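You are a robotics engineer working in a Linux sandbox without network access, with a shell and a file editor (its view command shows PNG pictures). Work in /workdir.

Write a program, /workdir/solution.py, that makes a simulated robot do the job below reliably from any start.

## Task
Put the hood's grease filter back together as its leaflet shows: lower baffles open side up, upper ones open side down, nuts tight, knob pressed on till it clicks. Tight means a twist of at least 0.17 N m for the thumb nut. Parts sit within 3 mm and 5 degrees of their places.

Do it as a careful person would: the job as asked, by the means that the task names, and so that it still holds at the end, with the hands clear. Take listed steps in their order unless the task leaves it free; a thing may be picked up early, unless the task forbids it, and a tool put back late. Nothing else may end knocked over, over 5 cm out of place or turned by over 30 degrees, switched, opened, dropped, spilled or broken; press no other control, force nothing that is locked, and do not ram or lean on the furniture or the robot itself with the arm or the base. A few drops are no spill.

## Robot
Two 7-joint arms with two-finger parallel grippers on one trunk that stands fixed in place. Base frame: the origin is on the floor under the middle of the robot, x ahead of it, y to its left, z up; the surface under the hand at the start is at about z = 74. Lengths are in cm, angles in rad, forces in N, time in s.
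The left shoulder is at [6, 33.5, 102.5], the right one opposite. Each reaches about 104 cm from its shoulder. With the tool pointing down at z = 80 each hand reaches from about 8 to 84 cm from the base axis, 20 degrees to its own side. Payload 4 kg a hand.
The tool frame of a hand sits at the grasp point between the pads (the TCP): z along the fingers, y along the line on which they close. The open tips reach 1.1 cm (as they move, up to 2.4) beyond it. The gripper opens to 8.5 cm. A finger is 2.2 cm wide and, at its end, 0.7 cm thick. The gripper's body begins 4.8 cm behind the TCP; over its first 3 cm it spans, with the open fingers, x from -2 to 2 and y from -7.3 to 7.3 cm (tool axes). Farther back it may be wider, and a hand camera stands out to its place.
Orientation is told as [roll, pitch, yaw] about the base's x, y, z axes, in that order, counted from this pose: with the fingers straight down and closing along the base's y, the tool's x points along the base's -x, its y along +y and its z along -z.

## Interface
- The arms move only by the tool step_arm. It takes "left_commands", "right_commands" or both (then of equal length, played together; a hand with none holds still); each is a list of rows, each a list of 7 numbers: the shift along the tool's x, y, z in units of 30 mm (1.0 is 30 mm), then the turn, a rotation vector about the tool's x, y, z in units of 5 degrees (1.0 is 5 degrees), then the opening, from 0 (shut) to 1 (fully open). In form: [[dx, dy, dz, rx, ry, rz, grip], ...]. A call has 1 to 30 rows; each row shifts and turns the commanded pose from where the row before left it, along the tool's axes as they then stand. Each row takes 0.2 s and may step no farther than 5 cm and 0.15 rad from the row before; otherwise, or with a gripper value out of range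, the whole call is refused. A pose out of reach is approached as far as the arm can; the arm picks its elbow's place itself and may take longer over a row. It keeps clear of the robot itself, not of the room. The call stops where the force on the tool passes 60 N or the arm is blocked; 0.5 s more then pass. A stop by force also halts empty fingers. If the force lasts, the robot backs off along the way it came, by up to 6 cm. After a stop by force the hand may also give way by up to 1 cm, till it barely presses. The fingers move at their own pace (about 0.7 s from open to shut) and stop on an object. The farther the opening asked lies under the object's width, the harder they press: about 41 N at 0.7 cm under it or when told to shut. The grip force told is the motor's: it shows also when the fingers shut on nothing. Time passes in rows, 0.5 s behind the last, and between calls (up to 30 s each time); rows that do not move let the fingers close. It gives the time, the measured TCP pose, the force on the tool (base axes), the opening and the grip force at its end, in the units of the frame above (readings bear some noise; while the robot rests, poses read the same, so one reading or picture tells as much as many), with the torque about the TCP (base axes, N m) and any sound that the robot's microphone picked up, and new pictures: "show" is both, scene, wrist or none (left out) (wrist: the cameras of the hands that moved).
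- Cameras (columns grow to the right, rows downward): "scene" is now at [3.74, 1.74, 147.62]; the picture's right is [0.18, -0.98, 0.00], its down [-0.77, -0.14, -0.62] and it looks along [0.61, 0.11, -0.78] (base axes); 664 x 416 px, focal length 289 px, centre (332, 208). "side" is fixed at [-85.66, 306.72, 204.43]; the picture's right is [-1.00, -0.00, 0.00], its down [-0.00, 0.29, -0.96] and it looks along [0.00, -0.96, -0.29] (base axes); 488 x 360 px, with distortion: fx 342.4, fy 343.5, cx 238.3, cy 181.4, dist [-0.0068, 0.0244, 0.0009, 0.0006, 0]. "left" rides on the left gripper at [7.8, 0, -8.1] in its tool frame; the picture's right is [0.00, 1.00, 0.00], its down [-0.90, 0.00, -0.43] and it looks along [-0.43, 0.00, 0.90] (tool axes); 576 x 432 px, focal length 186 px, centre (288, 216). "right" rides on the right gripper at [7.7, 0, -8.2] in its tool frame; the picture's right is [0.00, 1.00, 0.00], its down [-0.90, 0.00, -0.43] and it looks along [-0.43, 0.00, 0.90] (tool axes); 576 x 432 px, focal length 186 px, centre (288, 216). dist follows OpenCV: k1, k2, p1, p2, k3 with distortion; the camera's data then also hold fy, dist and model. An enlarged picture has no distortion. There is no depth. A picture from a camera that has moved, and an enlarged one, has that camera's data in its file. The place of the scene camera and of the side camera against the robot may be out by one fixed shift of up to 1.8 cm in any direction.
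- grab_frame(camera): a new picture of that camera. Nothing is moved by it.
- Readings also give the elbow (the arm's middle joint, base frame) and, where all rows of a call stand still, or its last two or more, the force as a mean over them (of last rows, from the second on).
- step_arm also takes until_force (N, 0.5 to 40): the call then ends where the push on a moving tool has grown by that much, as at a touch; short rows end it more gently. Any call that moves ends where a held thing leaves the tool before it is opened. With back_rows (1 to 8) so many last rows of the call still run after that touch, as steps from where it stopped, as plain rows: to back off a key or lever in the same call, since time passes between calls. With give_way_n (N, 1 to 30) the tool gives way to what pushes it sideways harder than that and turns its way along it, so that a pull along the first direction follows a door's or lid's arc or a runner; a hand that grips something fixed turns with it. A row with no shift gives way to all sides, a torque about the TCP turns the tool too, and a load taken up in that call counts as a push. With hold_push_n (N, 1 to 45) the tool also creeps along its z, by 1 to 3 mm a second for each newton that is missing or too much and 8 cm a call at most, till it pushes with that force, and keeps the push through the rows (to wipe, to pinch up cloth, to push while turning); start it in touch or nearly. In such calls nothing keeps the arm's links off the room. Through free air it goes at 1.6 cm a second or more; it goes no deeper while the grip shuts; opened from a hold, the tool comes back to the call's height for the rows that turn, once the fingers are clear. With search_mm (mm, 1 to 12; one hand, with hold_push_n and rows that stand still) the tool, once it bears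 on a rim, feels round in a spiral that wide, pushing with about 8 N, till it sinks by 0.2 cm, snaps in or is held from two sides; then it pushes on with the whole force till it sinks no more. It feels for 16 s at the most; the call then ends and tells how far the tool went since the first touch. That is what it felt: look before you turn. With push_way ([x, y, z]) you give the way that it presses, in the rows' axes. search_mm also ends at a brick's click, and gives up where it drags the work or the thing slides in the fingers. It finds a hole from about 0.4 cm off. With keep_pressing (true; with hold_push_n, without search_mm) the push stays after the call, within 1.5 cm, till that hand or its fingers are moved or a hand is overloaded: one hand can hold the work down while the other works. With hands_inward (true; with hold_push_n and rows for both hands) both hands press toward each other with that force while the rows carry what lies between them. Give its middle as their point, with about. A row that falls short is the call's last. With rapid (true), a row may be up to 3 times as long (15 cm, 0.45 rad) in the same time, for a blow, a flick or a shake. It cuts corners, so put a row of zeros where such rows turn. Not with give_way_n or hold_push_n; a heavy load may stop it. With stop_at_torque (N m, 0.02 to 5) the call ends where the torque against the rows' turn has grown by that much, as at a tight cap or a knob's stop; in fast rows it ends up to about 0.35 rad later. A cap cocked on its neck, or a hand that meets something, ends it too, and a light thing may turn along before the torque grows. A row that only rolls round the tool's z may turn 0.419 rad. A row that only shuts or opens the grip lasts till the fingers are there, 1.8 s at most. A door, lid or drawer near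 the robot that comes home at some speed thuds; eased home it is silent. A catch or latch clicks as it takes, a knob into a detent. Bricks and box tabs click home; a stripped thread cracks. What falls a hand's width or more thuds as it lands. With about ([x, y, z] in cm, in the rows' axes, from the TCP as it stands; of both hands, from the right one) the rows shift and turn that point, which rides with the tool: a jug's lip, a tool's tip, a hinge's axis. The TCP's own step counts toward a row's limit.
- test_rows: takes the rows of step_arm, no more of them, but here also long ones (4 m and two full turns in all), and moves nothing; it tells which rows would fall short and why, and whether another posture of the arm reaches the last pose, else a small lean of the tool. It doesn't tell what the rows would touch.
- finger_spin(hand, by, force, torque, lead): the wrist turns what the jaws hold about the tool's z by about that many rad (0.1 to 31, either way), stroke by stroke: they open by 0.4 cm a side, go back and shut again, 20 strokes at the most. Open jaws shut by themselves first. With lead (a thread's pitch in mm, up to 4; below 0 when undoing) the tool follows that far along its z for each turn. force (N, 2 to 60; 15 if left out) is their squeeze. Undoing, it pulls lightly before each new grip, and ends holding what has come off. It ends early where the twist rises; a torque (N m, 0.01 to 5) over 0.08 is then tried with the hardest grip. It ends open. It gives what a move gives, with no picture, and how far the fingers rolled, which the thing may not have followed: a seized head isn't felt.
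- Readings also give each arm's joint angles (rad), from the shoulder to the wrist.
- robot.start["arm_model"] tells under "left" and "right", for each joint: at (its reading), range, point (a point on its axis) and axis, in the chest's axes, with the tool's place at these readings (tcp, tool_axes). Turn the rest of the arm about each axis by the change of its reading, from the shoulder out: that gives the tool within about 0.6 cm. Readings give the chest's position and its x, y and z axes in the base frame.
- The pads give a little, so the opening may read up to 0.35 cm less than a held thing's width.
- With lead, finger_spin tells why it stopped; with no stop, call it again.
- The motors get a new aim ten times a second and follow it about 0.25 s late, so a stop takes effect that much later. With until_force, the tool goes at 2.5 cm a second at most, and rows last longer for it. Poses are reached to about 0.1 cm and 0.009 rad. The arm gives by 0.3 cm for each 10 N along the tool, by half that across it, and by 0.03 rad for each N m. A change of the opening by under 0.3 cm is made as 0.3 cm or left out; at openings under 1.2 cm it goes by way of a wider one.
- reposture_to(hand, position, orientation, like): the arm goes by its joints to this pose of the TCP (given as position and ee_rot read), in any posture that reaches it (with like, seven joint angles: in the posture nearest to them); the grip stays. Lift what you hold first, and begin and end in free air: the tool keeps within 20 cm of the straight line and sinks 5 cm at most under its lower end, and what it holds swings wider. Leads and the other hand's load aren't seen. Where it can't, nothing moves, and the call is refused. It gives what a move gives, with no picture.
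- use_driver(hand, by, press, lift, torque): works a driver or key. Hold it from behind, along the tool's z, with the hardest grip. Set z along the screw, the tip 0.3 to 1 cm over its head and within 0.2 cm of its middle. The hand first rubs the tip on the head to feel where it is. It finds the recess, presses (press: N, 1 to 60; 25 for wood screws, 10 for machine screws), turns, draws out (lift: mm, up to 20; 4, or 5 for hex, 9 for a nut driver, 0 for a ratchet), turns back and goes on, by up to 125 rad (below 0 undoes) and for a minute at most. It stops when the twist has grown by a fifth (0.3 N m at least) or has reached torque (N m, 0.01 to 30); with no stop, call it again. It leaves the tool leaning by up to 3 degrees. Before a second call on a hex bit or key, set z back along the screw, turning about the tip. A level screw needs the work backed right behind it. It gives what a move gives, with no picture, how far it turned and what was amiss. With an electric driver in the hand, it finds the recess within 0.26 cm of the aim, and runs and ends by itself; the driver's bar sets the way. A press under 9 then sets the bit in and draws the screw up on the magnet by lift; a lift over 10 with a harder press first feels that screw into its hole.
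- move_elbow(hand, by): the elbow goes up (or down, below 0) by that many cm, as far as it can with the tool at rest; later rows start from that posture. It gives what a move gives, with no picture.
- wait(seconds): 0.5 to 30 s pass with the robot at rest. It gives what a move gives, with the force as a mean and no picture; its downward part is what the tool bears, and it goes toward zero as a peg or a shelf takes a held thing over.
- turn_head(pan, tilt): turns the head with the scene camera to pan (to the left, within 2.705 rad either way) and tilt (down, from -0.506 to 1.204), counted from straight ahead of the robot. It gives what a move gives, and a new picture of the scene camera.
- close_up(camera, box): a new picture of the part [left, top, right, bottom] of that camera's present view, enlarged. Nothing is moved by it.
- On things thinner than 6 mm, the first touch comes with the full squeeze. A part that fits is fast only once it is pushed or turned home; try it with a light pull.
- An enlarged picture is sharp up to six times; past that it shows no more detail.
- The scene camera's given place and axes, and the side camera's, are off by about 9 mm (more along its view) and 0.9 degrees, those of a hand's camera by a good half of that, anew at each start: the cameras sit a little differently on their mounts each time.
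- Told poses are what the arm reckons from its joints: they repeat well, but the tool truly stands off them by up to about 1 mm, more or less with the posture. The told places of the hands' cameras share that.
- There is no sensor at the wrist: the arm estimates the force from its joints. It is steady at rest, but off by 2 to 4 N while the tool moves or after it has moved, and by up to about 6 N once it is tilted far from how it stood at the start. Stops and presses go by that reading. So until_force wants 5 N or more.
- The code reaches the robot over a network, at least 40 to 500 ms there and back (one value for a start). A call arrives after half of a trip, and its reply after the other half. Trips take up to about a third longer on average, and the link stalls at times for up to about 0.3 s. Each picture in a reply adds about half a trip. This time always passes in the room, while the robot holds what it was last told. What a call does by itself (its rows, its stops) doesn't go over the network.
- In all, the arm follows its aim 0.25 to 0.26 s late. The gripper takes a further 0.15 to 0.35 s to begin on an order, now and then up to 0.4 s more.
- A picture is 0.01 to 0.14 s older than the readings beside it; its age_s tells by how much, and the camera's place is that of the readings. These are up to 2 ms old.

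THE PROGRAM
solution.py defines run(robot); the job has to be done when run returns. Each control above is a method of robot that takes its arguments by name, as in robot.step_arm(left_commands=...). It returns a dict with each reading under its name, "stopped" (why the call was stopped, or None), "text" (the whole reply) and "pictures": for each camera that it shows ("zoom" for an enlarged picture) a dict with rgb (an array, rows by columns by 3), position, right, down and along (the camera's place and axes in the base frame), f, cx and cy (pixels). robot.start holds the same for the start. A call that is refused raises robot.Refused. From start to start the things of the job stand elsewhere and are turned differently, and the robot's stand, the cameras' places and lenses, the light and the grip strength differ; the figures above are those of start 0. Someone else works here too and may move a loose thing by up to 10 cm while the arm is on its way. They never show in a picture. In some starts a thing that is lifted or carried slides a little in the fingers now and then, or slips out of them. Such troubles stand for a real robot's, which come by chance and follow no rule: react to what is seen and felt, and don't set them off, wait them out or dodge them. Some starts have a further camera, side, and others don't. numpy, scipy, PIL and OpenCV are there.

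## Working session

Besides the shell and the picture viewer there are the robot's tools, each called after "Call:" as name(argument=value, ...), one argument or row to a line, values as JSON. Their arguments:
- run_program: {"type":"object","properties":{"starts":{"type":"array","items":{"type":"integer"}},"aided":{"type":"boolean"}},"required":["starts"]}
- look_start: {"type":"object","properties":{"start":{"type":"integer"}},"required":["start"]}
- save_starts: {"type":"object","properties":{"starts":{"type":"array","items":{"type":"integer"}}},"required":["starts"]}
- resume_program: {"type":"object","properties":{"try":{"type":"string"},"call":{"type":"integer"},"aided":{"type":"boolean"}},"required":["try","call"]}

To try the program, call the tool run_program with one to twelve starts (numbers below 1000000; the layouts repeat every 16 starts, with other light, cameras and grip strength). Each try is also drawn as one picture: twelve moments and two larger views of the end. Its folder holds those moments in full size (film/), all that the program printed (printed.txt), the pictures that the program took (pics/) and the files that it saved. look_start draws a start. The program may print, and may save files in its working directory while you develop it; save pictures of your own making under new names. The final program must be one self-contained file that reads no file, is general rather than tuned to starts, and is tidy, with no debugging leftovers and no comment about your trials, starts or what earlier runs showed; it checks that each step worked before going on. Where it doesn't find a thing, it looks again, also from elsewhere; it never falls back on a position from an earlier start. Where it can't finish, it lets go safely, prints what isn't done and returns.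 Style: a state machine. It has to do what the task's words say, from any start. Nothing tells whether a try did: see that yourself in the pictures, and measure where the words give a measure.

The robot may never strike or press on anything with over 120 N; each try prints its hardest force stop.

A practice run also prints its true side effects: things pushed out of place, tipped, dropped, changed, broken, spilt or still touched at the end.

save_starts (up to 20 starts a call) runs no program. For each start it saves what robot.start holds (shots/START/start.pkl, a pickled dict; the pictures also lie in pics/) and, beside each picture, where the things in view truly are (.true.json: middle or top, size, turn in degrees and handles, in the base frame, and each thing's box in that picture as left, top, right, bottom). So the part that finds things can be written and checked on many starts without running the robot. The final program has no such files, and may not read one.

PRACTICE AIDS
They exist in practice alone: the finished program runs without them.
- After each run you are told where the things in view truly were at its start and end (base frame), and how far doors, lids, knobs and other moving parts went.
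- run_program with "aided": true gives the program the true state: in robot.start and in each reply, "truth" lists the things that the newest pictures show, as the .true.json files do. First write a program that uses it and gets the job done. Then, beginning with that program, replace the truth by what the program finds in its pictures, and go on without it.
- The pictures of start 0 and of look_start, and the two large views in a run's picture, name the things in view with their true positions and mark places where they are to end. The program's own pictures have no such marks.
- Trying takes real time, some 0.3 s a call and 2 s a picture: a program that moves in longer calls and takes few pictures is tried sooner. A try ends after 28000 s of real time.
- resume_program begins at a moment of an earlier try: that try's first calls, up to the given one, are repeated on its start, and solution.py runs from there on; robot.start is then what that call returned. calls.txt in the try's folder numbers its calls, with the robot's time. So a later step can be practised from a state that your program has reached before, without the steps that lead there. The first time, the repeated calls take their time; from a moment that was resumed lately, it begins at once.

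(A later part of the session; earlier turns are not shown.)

```bash
cd /workdir; cat src/g_job.py
```

```text
# ------------------------------------------------------------------ the job

NUT_TORQUE = 0.24
KNOB_FORCES = (36, 45, 45)
SURE, FAIR = 0.72, 0.55
# Where the hands meet to turn a part over, and about the joint angles that keep the elbows high there.
MEETING, MEETING_ANGLES = np.array([50, 10, TABLE_Z + 17]), (0, 1.1, 0, 1.9, -1.5, 1.4, 1.5)
MOST_TROUBLES, MOST_ROUNDS = 30, 120


class Job:
    """The state machine. Each state is a method that returns the next state, or raises Trouble."""

    def __init__(self, robot):
        self.arms = [Arm(robot, name) for name in ("left", "right")]
        self.frame = self.home = self.bench = self.knob_side = None
        self.seats, self.loose, self.missing, self.tried, self.hunted = [], [], [], [], []
        self.surveys = self.rounds = self.troubles = 0
        # The part in work, its seat (None while it is only moved aside), its poses before and after,
        # the planned grip, and the TCP's pose in the part's axes while the part is held.
        self.part = self.seat = self.origin = self.target = self.grip = self.hold = None

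    # -------------------------------------------------------------- what is where

    def seated(self, seat):
        return Thing(seat.shape, self.frame.pose @ seat.place)

    def knob_pin(self, side):
        return Thing(KNOB_PIN, self.frame.pose @ level((0, STUD_Y * side, RIM_Z)))

    def assembly(self, but=None):
        parts = (self.seated(seat) for seat in self.seats if seat.filled and seat is not but)
        return [self.frame, self.knob_pin(self.knob_side), *parts]

    def screens(self, thing):
        """What may hide some of the thing from a camera."""
        things = [*self.assembly(), *(part for part in self.loose if not part.shape.round)]
        near = (other for other in things if other.distance([thing.position])[0] < thing.shape.radius + 4)
        return [self.bench.board, *(other for other in near if other is not thing)]

    def obstacles(self):
        return [self.bench.surroundings, self.bench.board, *self.assembly(), *self.loose]

    def surplus(self, *shapes):
        """How many more such parts are known to lie about than there are empty seats for them."""
        return (sum(part.shape in shapes for part in self.loose)
                - sum(seat.shape in shapes and not seat.filled for seat in self.seats))

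    def lacking(self, shape):
        return self.surplus(*kinds_of(shape)) < 0

    def serves(self, part):
        """Whether the part is one for the seat in work, if need be once it is turned over."""
        shape = self.seat.shape
        return part.shape is shape or (part.shape in kinds_of(shape) and self.surplus(part.shape) > 0)

    def work_place(self):
        """Where the frame lies during the work: near enough for the far studs, and still on the board."""
        room = self.bench.half_size[0] + placed(inv(self.bench.pose), self.home[:3, 3])[0] - WALL_X
        for draw in np.arange(0, room + 0.4, 0.2):
            place = self.home @ pose([-draw, 0, 0])
            far_studs = [(arm, placed(place, [STUD_X, STUD_Y * arm.side, CARRY_Z - BOARD_Z])) for arm in self.arms]
            if max(arm.stretch(hand_pose(stud, 0)) for arm, stud in far_studs) < Arm.REACH - 4:
                break
        return place

    def lane(self):
        """The room that the frame takes, on its way to its work place too."""
        ends = [placed(inv(self.home) @ place, FRAME.points) for place in (self.frame.pose, self.work_place())]
        low, high = np.min(ends, axis=(0, 1)), np.max(ends, axis=(0, 1))
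        return Thing(Shape([(low[0], high[0], low[1], high[1], -2, 12)]), self.home)

    def in_the_way(self, part, lane):
        """Whether the part lies in the frame's lane, or on top of something."""
        return lane.distance(part.points()).min() < 1.2 or part.middle[2] > BOARD_Z + part.shape.height / 2 + 0.4

    def inward(self):
        """The way from the seat to the frame's middle, in the frame's axes."""
        return np.arctan2(-self.seat.place[1, 3], -self.seat.place[0, 3])

    def height_over_target(self):
        return (self.arm.tool @ inv(self.hold))[2, 3] - self.target[2, 3]

    def lies_in(self, part, seat):
        """Whether a baffle or a bar lies in this seat, or a nut or the knob sits on the tip of its stud or lower."""
        heights = np.arange(0, seat.entry, 0.1) if part.shape.round else [0]
        return part.shape is seat.shape and min(part.stray(raised(self.seated(seat).pose, z)) for z in heights) < 0.45

    def tries(self, part):
        return sum(norm(part.position - spot) < 2 for spot in self.tried)

    def hunts(self, part):
        return sum(norm(part.middle - spot) < 1 for spot in self.hunted)

    def fill(self, seat):
        self.loose.remove(self.part)
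        self.part, seat.filled, seat.done = None, True, not seat.shape.round

    # -------------------------------------------------------------- moves that several states use

    def use(self, arm):
        if arm is not self.arm:
            self.arm.park()
        self.arm = arm

    @property
    def other_arm(self):
        return next(arm for arm in self.arms if arm is not self.arm)

    def travel(self, target, opening):
        """Takes the empty hand to the target over everything on the bench."""
        arm = self.arm
        if arm.tangled:
            arm.straighten()
        over = [raised(tool, max(CARRY_Z + 1.5 - tips_of(tool)[2], 0)) for tool in (arm.aim, target)]
        if over[0][2, 3] > arm.aim[2, 3] + 2:
            arm.move(over[0])
        arm.opening = opening
        arm.move(*over, target, rest=2)

    def carry(self, target):
        """Lifts the held part and takes it over the target."""
        self.arm.move(at_carry_height(self.arm.aim @ inv(self.hold)) @ self.hold, stride=1.2)
        self.arm.move(at_carry_height(target) @ self.hold, stride=2.5, rest=2)

    def lower_onto(self, target):
        """Lowers the held part till it is at the target or touches something."""
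        self.arm.move(raised(target, -0.25) @ self.hold, stride=0.25, until_force=TOUCH)

    def let_go(self):
        self.part.pose, self.hold = self.arm.tool @ inv(self.hold), None
        self.arm.set_opening(self.grip.release)

    # -------------------------------------------------------------- looks that several states use

    def find_frame(self):
        """Looks for the frame over a wide area, from several places if need be."""
        arm, shape = self.arm, frame_with([seat for seat in self.seats if seat.filled])
        expected = self.frame.pose if self.frame else level((68, 0, BOARD_Z))
        guesses = [(Thing(shape, expected), (0.6, 0.6, 0, 0, 0, 0.04))]
        guesses += [(Thing(shape, expected @ pose([x, y, 0])), (3, 3, 0, 0, 0, 0.08))
                    for y in (0, 9, -9, 18, -18) for x in (3, -3, 9, -9)]
        for side in (0, 10, -10):
            self.travel(arm.viewpoint(expected[:3, 3] + [0, side, 0], 36, lean=0.25), FULL_OPENING)
            seen, share = best_fit(guesses, [arm.look()], [], enough=0.62)
            if share > 0.45:
                self.frame = Thing(FRAME, seen.pose)
                return
        raise Trouble("the frame was not found")

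    def see_frame(self, around=None, spread=0.3):
        """Takes the frame's pose from a new picture, of its whole or of the part around a point. The edges of
        the parts that cover it count too."""
        points = self.frame.points()
        shape = frame_with([seat for seat in self.seats if seat.filled and seat.shape in (UPPER, BAR)])
        view = self.arm.look(points if around is None else points[norm(points - around, axis=1) < 14])
        expected = Thing(shape, level((*self.frame.position[:2], BOARD_Z), yaw_of(self.frame.pose)))
        seen, share = fit(expected, [view], (spread, spread, 0.05, 0.002, 0.002, spread / 20), self.screens(self.frame))
        if share < 0.5:
            raise Trouble("the frame is not where it was")
        self.frame.pose = seen.pose

    def see_knob_pin(self, side):
        """The share of the edges of the knob's pin that show on this side of the frame."""
        pin = self.knob_pin(side)
        self.travel(self.arm.viewpoint(pin.position, 18, lean=0.55), FULL_OPENING)
        return fit(pin, [self.arm.look_at(pin, 1.5)], (0.06, 0.06, 0.02, 0, 0, 0), [self.frame])[1]

    def see_held_part(self):
        """Takes the part's pose in the hand from a new picture, as it may slide. Tells whether it was seen."""
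        arm, shape = self.arm, self.part.shape
        expected = Thing(shape, arm.tool @ inv(self.hold))
        spreads = ([(0.12, 0.05, 0.15, 0.005, 0.02, 0), (0.4, 0.05, 0.4, 0.005, 0.15, 0)] if shape.round else
                   [(0.2, 0.06, 0.12, 0.005, 0.012, 0.006), (0.8, 0.1, 0.4, 0.01, 0.1, 0.01)])
        seen, share = best_fit([(expected, spread) for spread in spreads], [arm.look_at(expected, 0.5)], [], SURE)
        if share > FAIR:
            self.part.pose, self.hold = seen.pose, inv(seen.pose) @ arm.tool
        return share > FAIR

    def aim_at_seat(self):
        """Looks at the held part and at the frame, and renews the target from that."""
        if not self.see_held_part():
            raise Trouble(f"the {NAMES[self.part.shape]} is not as it was taken")
        in_frame = inv(self.frame.pose) @ self.target
        self.see_frame(around=self.part.position)
        self.target = self.frame.pose @ in_frame

    def look_down_on(self, part, margin):
        """Two pictures of the part from above, from either side, and after each trouble from other places."""
        heading = 0.6 * np.sin(2 * self.troubles) if part.shape.round else wrapped(yaw_of(part.pose), np.pi)
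        self.use(max(self.arms, key=lambda arm: arm.side * part.position[1] + 15 * (arm is self.arm)))
        above = self.arm.viewpoint(part.position, 19 if part.shape.round else 23, heading, 0.15)
        views = []
        for side in SIDES:
            self.travel(self.arm.within_reach(above @ pose([0, side * (5 + self.troubles % 3), 0])), 5)
            views.append(self.arm.look_at(part, margin))
        return views

    def see_over_seat(self):
        """The nut or the knob that was left on its seat, and its height over that seat."""
        seat = self.seat
        place = self.seated(seat).pose
        tools = [hand_pose(place[:3, 3] + (seat.shape.height + 1.6) * UP, self.inward() + aside)
                 for aside in (0, 0.5, -0.5, 1, -1)]
        arm, tool = min(itertools.product(self.arms, tools),
                        key=lambda way: way[0].strain([way[1]]) + (way[0] is not self.arm))
        self.use(arm)
        self.travel(tool, 2 * seat.shape.half_width + 1.3)
        self.see_frame(around=place[:3, 3], spread=0.6)
        expected = Thing(seat.shape, raised(self.seated(seat).pose, 0.2))
        seen, share = fit(expected, [arm.look_at(expected, 0.8)], (0.1, 0.1, 0.3, 0.03, 0.03, 0), self.assembly(seat))
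        print("over seat", (inv(self.seated(seat).pose) @ seen.pose)[:3, 3].round(2), round(tilt_of(seen.pose), 3))
        if share < FAIR or not self.lies_in(seen, seat):
            self.missing.append(expected)
            seat.filled = False
            raise Trouble(f"the {NAMES[seat.shape]} has left its seat")
        return seen, seen.position[2] - self.seated(seat).position[2]

    # -------------------------------------------------------------- states: getting to know the bench

    def prepare(self):
        """Finds the frame, and learns from it how each hand's camera sits and how it renders colours."""
        for arm in self.arms:
            arm.raise_elbow()
        self.other_arm.park()
        self.find_frame()
        for arm in self.arms:
            self.use(arm)
            views = []
            for heading, lean in ((0, 0.4), (1.3 * arm.side, 0.1), (-1.3 * arm.side, 0.3), (0, 0)):
                self.travel(arm.viewpoint(self.frame.position, 25 + self.troubles, heading, lean), FULL_OPENING)
                views.append(arm.look(self.frame.points()))
            mount_error, frame_pose, consistent = calibrate(self.frame, views, [])
            if not consistent:
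                raise Trouble(f"the {arm.name} camera's views of the frame disagree")
            arm.mount_error, self.frame.pose = mount_error, frame_pose
            for view in views:
                view.camera = view.told @ mount_error
            arm.wood_tint = wood_tint(self.frame, views[0])
        self.knob_side = max(SIDES, key=self.see_knob_pin)
        self.home = level((*self.frame.position[:2], BOARD_Z), yaw_of(self.frame.pose))
        self.seats = leaflet_seats(self.knob_side)
        return self.survey

    def survey(self):
        """Maps the bench and the loose parts, each time from somewhat other places."""
        if self.surveys:
            self.find_frame()
        shift = 3 * np.array([np.sin(2 * self.surveys), np.sin(3 * self.surveys), 0])
        self.surveys += 1
        views = []
        for arm in sorted(self.arms, key=lambda arm: arm is not self.arm):
            self.use(arm)
            for x, y, lean in ((-6, 28, 0.25), (-27, 22, 0.05)):
                station = self.home[:3, 3] + [x, y * arm.side, 26] + shift
                self.travel(arm.within_reach(hand_pose(station, 0, lean)), FULL_OPENING)
                views.append(arm.look())
        if not self.bench:
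            plan = Plan(views)
            self.bench = Bench(plan.patch("wood", 0.75), plan.patch("table", 4))
        before, self.loose = self.loose, loose_parts(views, self.bench, self.assembly())
        # The survey doesn't show what has fallen on the frame or on other parts.
        self.missing += [part for part in before if not any(
            new.shape in kinds_of(part.shape) and norm(part.middle - new.middle) < 1.5 for new in self.loose)]
        print("loose", [(NAMES[part.shape][:7], part.position.round(1).tolist()) for part in self.loose])
        return self.survey if self.surveys < 3 and not self.tried and any(map(self.lacking, NAMES)) else self.choose

    def choose(self):
        """Decides what comes next."""
        self.rounds += 1
        seat, self.seat, lane = next((seat for seat in self.seats if not seat.done), None), None, self.lane()
        if not seat:
            return self.return_frame
        if self.rounds > MOST_ROUNDS:
            return self.finish
        self.missing = [part for part in self.missing if self.lacking(part.shape) and self.hunts(part) < 6]
        if self.missing:
            self.part = min(self.missing, key=self.hunts)
            return self.hunt
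        parts = [part for part in self.loose if self.in_the_way(part, lane) and self.tries(part) < 5]
        if not parts:
            if not any(seat.filled for seat in self.seats) and self.frame.stray(self.work_place()) > 1.5:
                return self.draw_frame
            self.seat = seat
            if seat.filled:
                return self.check_nut if seat.shape is NUT else self.press_knob
< truncated lines 288-336 >
...at = None
        elif not (self.seat and self.serves(part) and (part.shape is self.seat.shape or self.tries(part) > 1)):
            return self.choose
        return self.pick_up

    # -------------------------------------------------------------- states: moving the frame

    def slide_frame(self, place, handle, width):
        """Takes the frame by the handle (a point in its axes) and slides it along the board to the place."""
        holds = [hand_pose(handle + 1.1 * np.sin(lean) * UP, side * np.pi / 2, lean)
                 for side in SIDES for lean in (0.2, 0.35)]
        arm, hold = min(itertools.product(self.arms, holds),
                        key=lambda way: way[0].strain([self.frame.pose @ way[1], place @ way[1]]))
        self.use(arm)
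        self.travel(drawn_back(self.frame.pose @ hold, APPROACH + 2), width + 1.4)
        self.see_frame(spread=0.6)
        arm.close_on(self.frame.pose @ hold, width)
        goal = place @ hold
        arm.move(raised(goal, arm.aim[2, 3] - goal[2, 3]), stride=0.5, until_force=30)
        self.frame.pose = arm.tool @ inv(hold)
        arm.set_opening(width + 1.4)
        arm.move(drawn_back(arm.aim, APPROACH + 2), rest=2)
        self.see_frame(spread=0.8)
        if self.frame.stray(place) > 1.5:
            raise Trouble("the frame did not slide to its place")

    def draw_frame(self):
        self.slide_frame(self.work_place(), np.array([-WALL_X, 0, 0.9]), 0.35)
        return self.choose

    def return_frame(self):
        self.slide_frame(self.home, np.array([-STUD_X, 0, RIM_Z + 0.25]), 2 * BAR.half_width)
        return self.finish

    # -------------------------------------------------------------- states: moving a part

    def seat_targets(self):
        """The part's poses in its seat. Over a stud or a pin the camera looks from the frame's middle."""
        place = self.seated(self.seat).pose
        if not self.seat.shape.round:
            return [(0, place @ level((0, 0, 0), yaw)) for yaw in (0, np.pi)]
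        return [(abs(aside), place @ level((0, 0, 0), self.inward() + aside)) for aside in (0, 0.5, -0.5, 1, -1)]

    def aside_targets(self):
        """The part's poses on free ground near by, where both arms reach a small part. A part that has tipped
        over is turned as near to upright as the hand can bring it."""
        part, shape = self.part, self.part.shape
        obstacles = [thing for thing in (self.lane(), *self.loose) if thing is not part]
        worst = max if shape.round else min
        spots = sorted(self.bench.free_spots(part, obstacles, room=3),
                       key=lambda spot: worst(arm.stretch(hand_pose(spot[:3, 3], 0)) for arm in self.arms) > 66)
        yaws, hinge, tilts = ((np.arange(8) * np.pi / 4, 1, (0.35, np.pi / 2)) if shape.round else
                              ((0, np.pi), 0, (0.8,)))
        tips = [0] + [side * tilt for tilt in tilts for side in SIDES if tilt < tilt_of(part.pose) - 0.3]
        places = [(0.2 * k, spot @ level((0, 0, 0), yaw)) for k, spot in enumerate(spots[:12:4]) for yaw in yaws]
        return [(cost + 8 * abs(tip), tipped_over(shape, place, tip * place[:3, hinge]))
                for cost, place in places for tip in tips]

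    def plan_move(self):
        """The way to bring the part to its seat or to the other hand or, if it can't go there, to free ground."""
        part, failures = self.part, max(self.tries(self.part) - 2, 0)

        def way(grips, targets):
            return choose_grip(self.arms, part, grips, targets, self.obstacles(), failures)

        plain = usual_grips(part.shape) if tilt_of(part.pose) < (0.25 if part.shape.round else 0.7) else []
        if self.seat:
            onward = way(plain, self.seat_targets() if part.shape is self.seat.shape else [(0, level(MEETING))])
            if onward:
                return onward
        self.seat, targets = None, self.aside_targets()
        return way(plain, targets) or way(awkward_grips(part), targets)

    def pick_up(self):
        """Takes the part and carries it over its target."""
        part, way = self.part, self.plan_move()
        if not way:
            return self.rake
        arm, self.grip, part.pose, self.target = way
        print("grip", NAMES[part.shape], arm.name, round(self.grip.cost, 2), round(self.grip.width, 2),
              round(tilt_of(part.pose), 2), self.target[:3, 3].round(1), round(tilt_of(self.target), 2))
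        self.use(arm)
        self.travel(drawn_back(part.pose @ self.grip.hold, APPROACH), self.grip.opening)
        tipping = 0.04 if tilt_of(part.pose) > 0.05 else 0.003
        spread = (0.3, 0.3, 0.08 + 4 * tipping, tipping, tipping, 0 if part.shape.round else 0.015)
        seen, share = fit(part, [arm.look_at(part, 0.8)], spread, self.screens(part))
        if share < FAIR:
            raise Trouble(f"the {NAMES[part.shape]} has moved")
        self.origin = part.pose = seen.pose
        arm.close_on(part.pose @ self.grip.hold, self.grip.width)
        self.hold = self.grip.hold
        self.carry(self.target)
        if not self.seat:
            return self.set_down
        if part.shape is not self.seat.shape:
            return self.turn_over
        return self.set_on_stud if part.shape is NUT else self.insert

    def turn_over(self):
        """The hands meet nose to nose, and the other hand takes the part by what was its underside."""
        giver, taker, part, shape = self.arm, self.other_arm, self.part, self.seat.shape
        if not self.see_held_part():
            raise Trouble(f"the {NAMES[part.shape]} is not as it was taken")
        given, taken = (pose(MEETING, turn([-arm.side * np.pi / 2, 0, 0])) @ pose(-shape.height / 2 * UP)
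                        for arm in (giver, taker))
        giver.reposture(given @ self.hold, MEETING_ANGLES)
        giver.settle(given @ self.hold)
        fingers = hand_at(giver.tool, giver.width)
        grips = (grip for grip in usual_grips(shape) if lean_of(grip.hold) < 0.3)
        grip = min(grips, key=lambda way: way.cost - 10 * min(hand_at(taken @ way.hold, way.width).gap(fingers), 0.7))
        tool = taken @ grip.hold
        taker.set_opening(grip.opening)
        taker.reposture(drawn_back(tool, 10), MEETING_ANGLES)
        taker.close_on(tool, grip.width)
        self.arm, self.seat, self.origin, self.grip, self.hold, part.shape = taker, None, None, grip, grip.hold, shape
        giver.park()
        taker.straighten()
        part.pose = level(MEETING)
        way = choose_grip([taker], part, [grip], self.aside_targets(), self.obstacles())
        if not way:
            raise Trouble(f"there is no room to put the {NAMES[shape]} down")
        self.target = way[-1]
        self.carry(self.target)
        return self.set_down

    def rake(self):
        """Draws a part that can't be gripped where it lies along under the shut fingertips: into its seat if it
        hangs on the pins, else toward open ground, and another way at each try."""
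        part = self.part
        others = [thing for thing in self.obstacles() if thing is not part]

        def freedom(way):
            gaps = [thing.distance(part.points() + share * way + 0.3 * UP) for thing in others for share in (0.5, 1)]
            return sum(np.minimum(gap, 3).mean() - 5 * (gap.min() < 0) for gap in gaps)

        to_seats = [(self.seated(seat).middle - part.middle) * [1, 1, 0] for seat in self.seats
                    if seat.shape is part.shape and not seat.filled and not seat.shape.round]
        ways = 2 * [way + 1.2 * unit(way) for way in to_seats if norm(way) < 1.5]
        ways += sorted(3 * turn(np.outer(yaw_of(part.pose) + np.arange(8) * np.pi / 4, UP))[..., 0], key=freedom)[::-1]
        way = ways[(self.tries(part) - 1) % len(ways)]
        top = np.r_[part.middle[:2], part.points()[:, 2].max()]
        tools = [hand_pose(top, yaw_of(part.pose) + half_turn) for half_turn in (0, np.pi)]
        arm, tool = min(itertools.product(self.arms, tools), key=lambda way: way[0].strain([way[1]]))
        self.use(arm)
        self.travel(raised(tool, 1.5), 0)
        arm.move(raised(tool, -1.5), stride=0.25, until_force=TOUCH - 1)
        arm.run_rows(arm.path([pose(way) @ arm.aim], 0.3), hold_push_n=4)
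        part.pose = pose(way / 2) @ part.pose
        raise Trouble(f"the {NAMES[part.shape]} could not be gripped where it lay")

    def set_down(self):
        """Puts the held part on free ground."""
        seen = self.see_held_part()
        self.lower_onto(self.target)
        if seen and self.height_over_target() > 0.5:
            raise Trouble(f"something lies where the {NAMES[self.part.shape]} was to be put")
        self.let_go()
        self.arm.move(drawn_back(self.arm.aim, 3), stride=1.5)
        return self.choose

    def insert(self):
        """Lowers the held part over its pins till it lies in its seat."""
        arm, seat = self.arm, self.seat
        self.aim_at_seat()
        for _ in range(4):
            arm.settle(raised(self.target, seat.entry + 0.35) @ self.hold)
            self.aim_at_seat()
            arm.settle(raised(self.target, seat.entry + 0.15) @ self.hold)
            self.lower_onto(self.target)
            print("height", round(self.height_over_target(), 2))
            if self.height_over_target() < (0.6 if seat.shape is KNOB else 0.3):
                self.let_go()
                return self.check_seat
        raise Trouble(f"the {NAMES[seat.shape]} does not go into its seat")

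    def check_seat(self):
        """Sees from above whether the part that was let go lies in its seat."""
        arm, seat, part = self.arm, self.seat, self.part
        arm.move(raised(arm.aim, 4), stride=1.5, rest=2)
        if part.shape is not KNOB:
            self.see_frame()
            expected = self.seated(seat)
            seen, share = fit(expected, [arm.look_at(part, 1)], (0.2, 0.2, 0.25, 0.02, 0.03, 0.02), self.assembly())
            print("stray", round(seen.stray(expected.pose), 2), share)
            if share < FAIR or not self.lies_in(seen, seat):
                raise Trouble(f"the {NAMES[part.shape]} does not lie in its seat")
        self.fill(seat)
        return self.choose

    # -------------------------------------------------------------- states: making things fast

    def set_on_stud(self):
        """Sets the held nut on its stud, with the wrist wound back for the first turn."""
        arm = self.arm
        self.aim_at_seat()
        self.target = self.target @ level((0, 0, 0), 2.3 - arm.roll(arm.aim))
        arm.move(at_carry_height(self.target) @ self.hold)
        arm.settle(raised(self.target, self.seat.entry + 0.2) @ self.hold)
        arm.move(self.target @ self.hold, stride=0.15, until_force=TOUCH - 1)
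        print("height", round(self.height_over_target(), 2))
        self.fill(self.seat)
        return self.start_thread

    def start_thread(self):
        """Gives the nut between the fingers most of a turn under a light push."""
        arm, hold, self.hold = self.arm, self.hold, None
        for _ in range(2):
            nut = arm.aim @ inv(hold)
            turns = [nut @ level((0, 0, 0), -angle) @ hold for angle in 0.14 * np.arange(1, 18)]
            arm.run_rows(turns, hold_push_n=5)
        return self.tighten

    def tighten(self):
        """Spins the nut between the fingers down till it takes the torque."""
        for _ in range(4):
            stopped = self.arm.spin(by=31, force=15, torque=NUT_TORQUE, lead=1)
            self.seat.forced = "rose to the torque" in stopped
            if stopped:
                break
        self.arm.set_opening(2 * NUT.half_width + 1.3)
        return self.check_nut

    def check_nut(self):
        """A nut is tight if it took the torque and lies on the bar. If not, the fingers go round it again."""
        seat = self.seat
        nut, height = self.see_over_seat()
        if seat.forced and height < 0.3:
            seat.done = True
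            return self.choose
        seat.efforts += 1
        if seat.efforts > 4:
            return self.finish
        arm, grip = self.arm, next(round_grips(NUT))
        heading = swing_and_heading(arm.aim)[1] + 2.3 - arm.roll(arm.aim)
        arm.close_on(level(nut.position, heading) @ grip.hold, grip.width)
        if seat.forced:
            arm.spin(by=-4, force=15, lead=-1)
            arm.set_opening(grip.opening)
            seat.forced = False
            return self.check_nut
        if height < 0.4:
            return self.tighten
        self.hold = grip.hold
        return self.start_thread

    def press_knob(self):
        """Presses on the knob's head with shut fingers till it clicks."""
        seat = self.seat
        knob, height = self.see_over_seat()
        if seat.forced and height < 0.3:
            seat.done = True
            return self.choose
        if seat.efforts == len(KNOB_FORCES):
            return self.finish
        arm = self.arm
        arm.opening = 0
        arm.settle(hand_pose(placed(knob.pose, [0, 0, KNOB.height + 0.9]), swing_and_heading(arm.aim)[1]))
        seat.efforts += 1
        seat.forced = arm.press(KNOB_FORCES[seat.efforts - 1])
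        return self.press_knob

    # -------------------------------------------------------------- states: trouble and the end

    def recover(self):
        """Gets the hands clear. A part that is still held goes back to where it was taken from or, failing that,
        straight down."""
        arm = self.arm
        self.other_arm.park()
        arm.run_rows([arm.aim] * 2)
        if self.hold is not None and arm.width > self.grip.width / 3:
            origin, self.origin = self.origin, None
            if origin is None:
                arm.straighten()
                origin = raised(arm.aim @ inv(self.hold), TABLE_Z + 0.5 - tips_of(arm.aim)[2])
            else:
                self.carry(origin)
            self.lower_onto(origin)
            self.let_go()
        elif self.hold is not None:
            self.part.pose, self.hold = arm.tool @ inv(self.hold), None
        arm.park()
        if self.troubles > MOST_TROUBLES:
            return self.finish
        return self.survey if self.seats else self.prepare

    def finish(self):
        self.arm.park()

    def report(self):
        undone = [NAMES[seat.shape] for seat in self.seats if not seat.done] if self.seats else ["the whole filter"]
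        if self.seats and self.frame.stray(self.home) > 3:
            undone.append("pushing the frame back")
        print("Not done: " + ", ".join(undone) if undone else "Done: the filter is together.")


def run(robot):
    job = Job(robot)
    state = job.prepare
    while state:
        try:
            print("state", state.__name__)
            state = state()
        except (Trouble, robot.Refused) as trouble:
            print(f"Trouble: {trouble}")
            job.troubles += 1
            state = job.recover if job.troubles < MOST_TROUBLES + 5 else None
    job.report()
```

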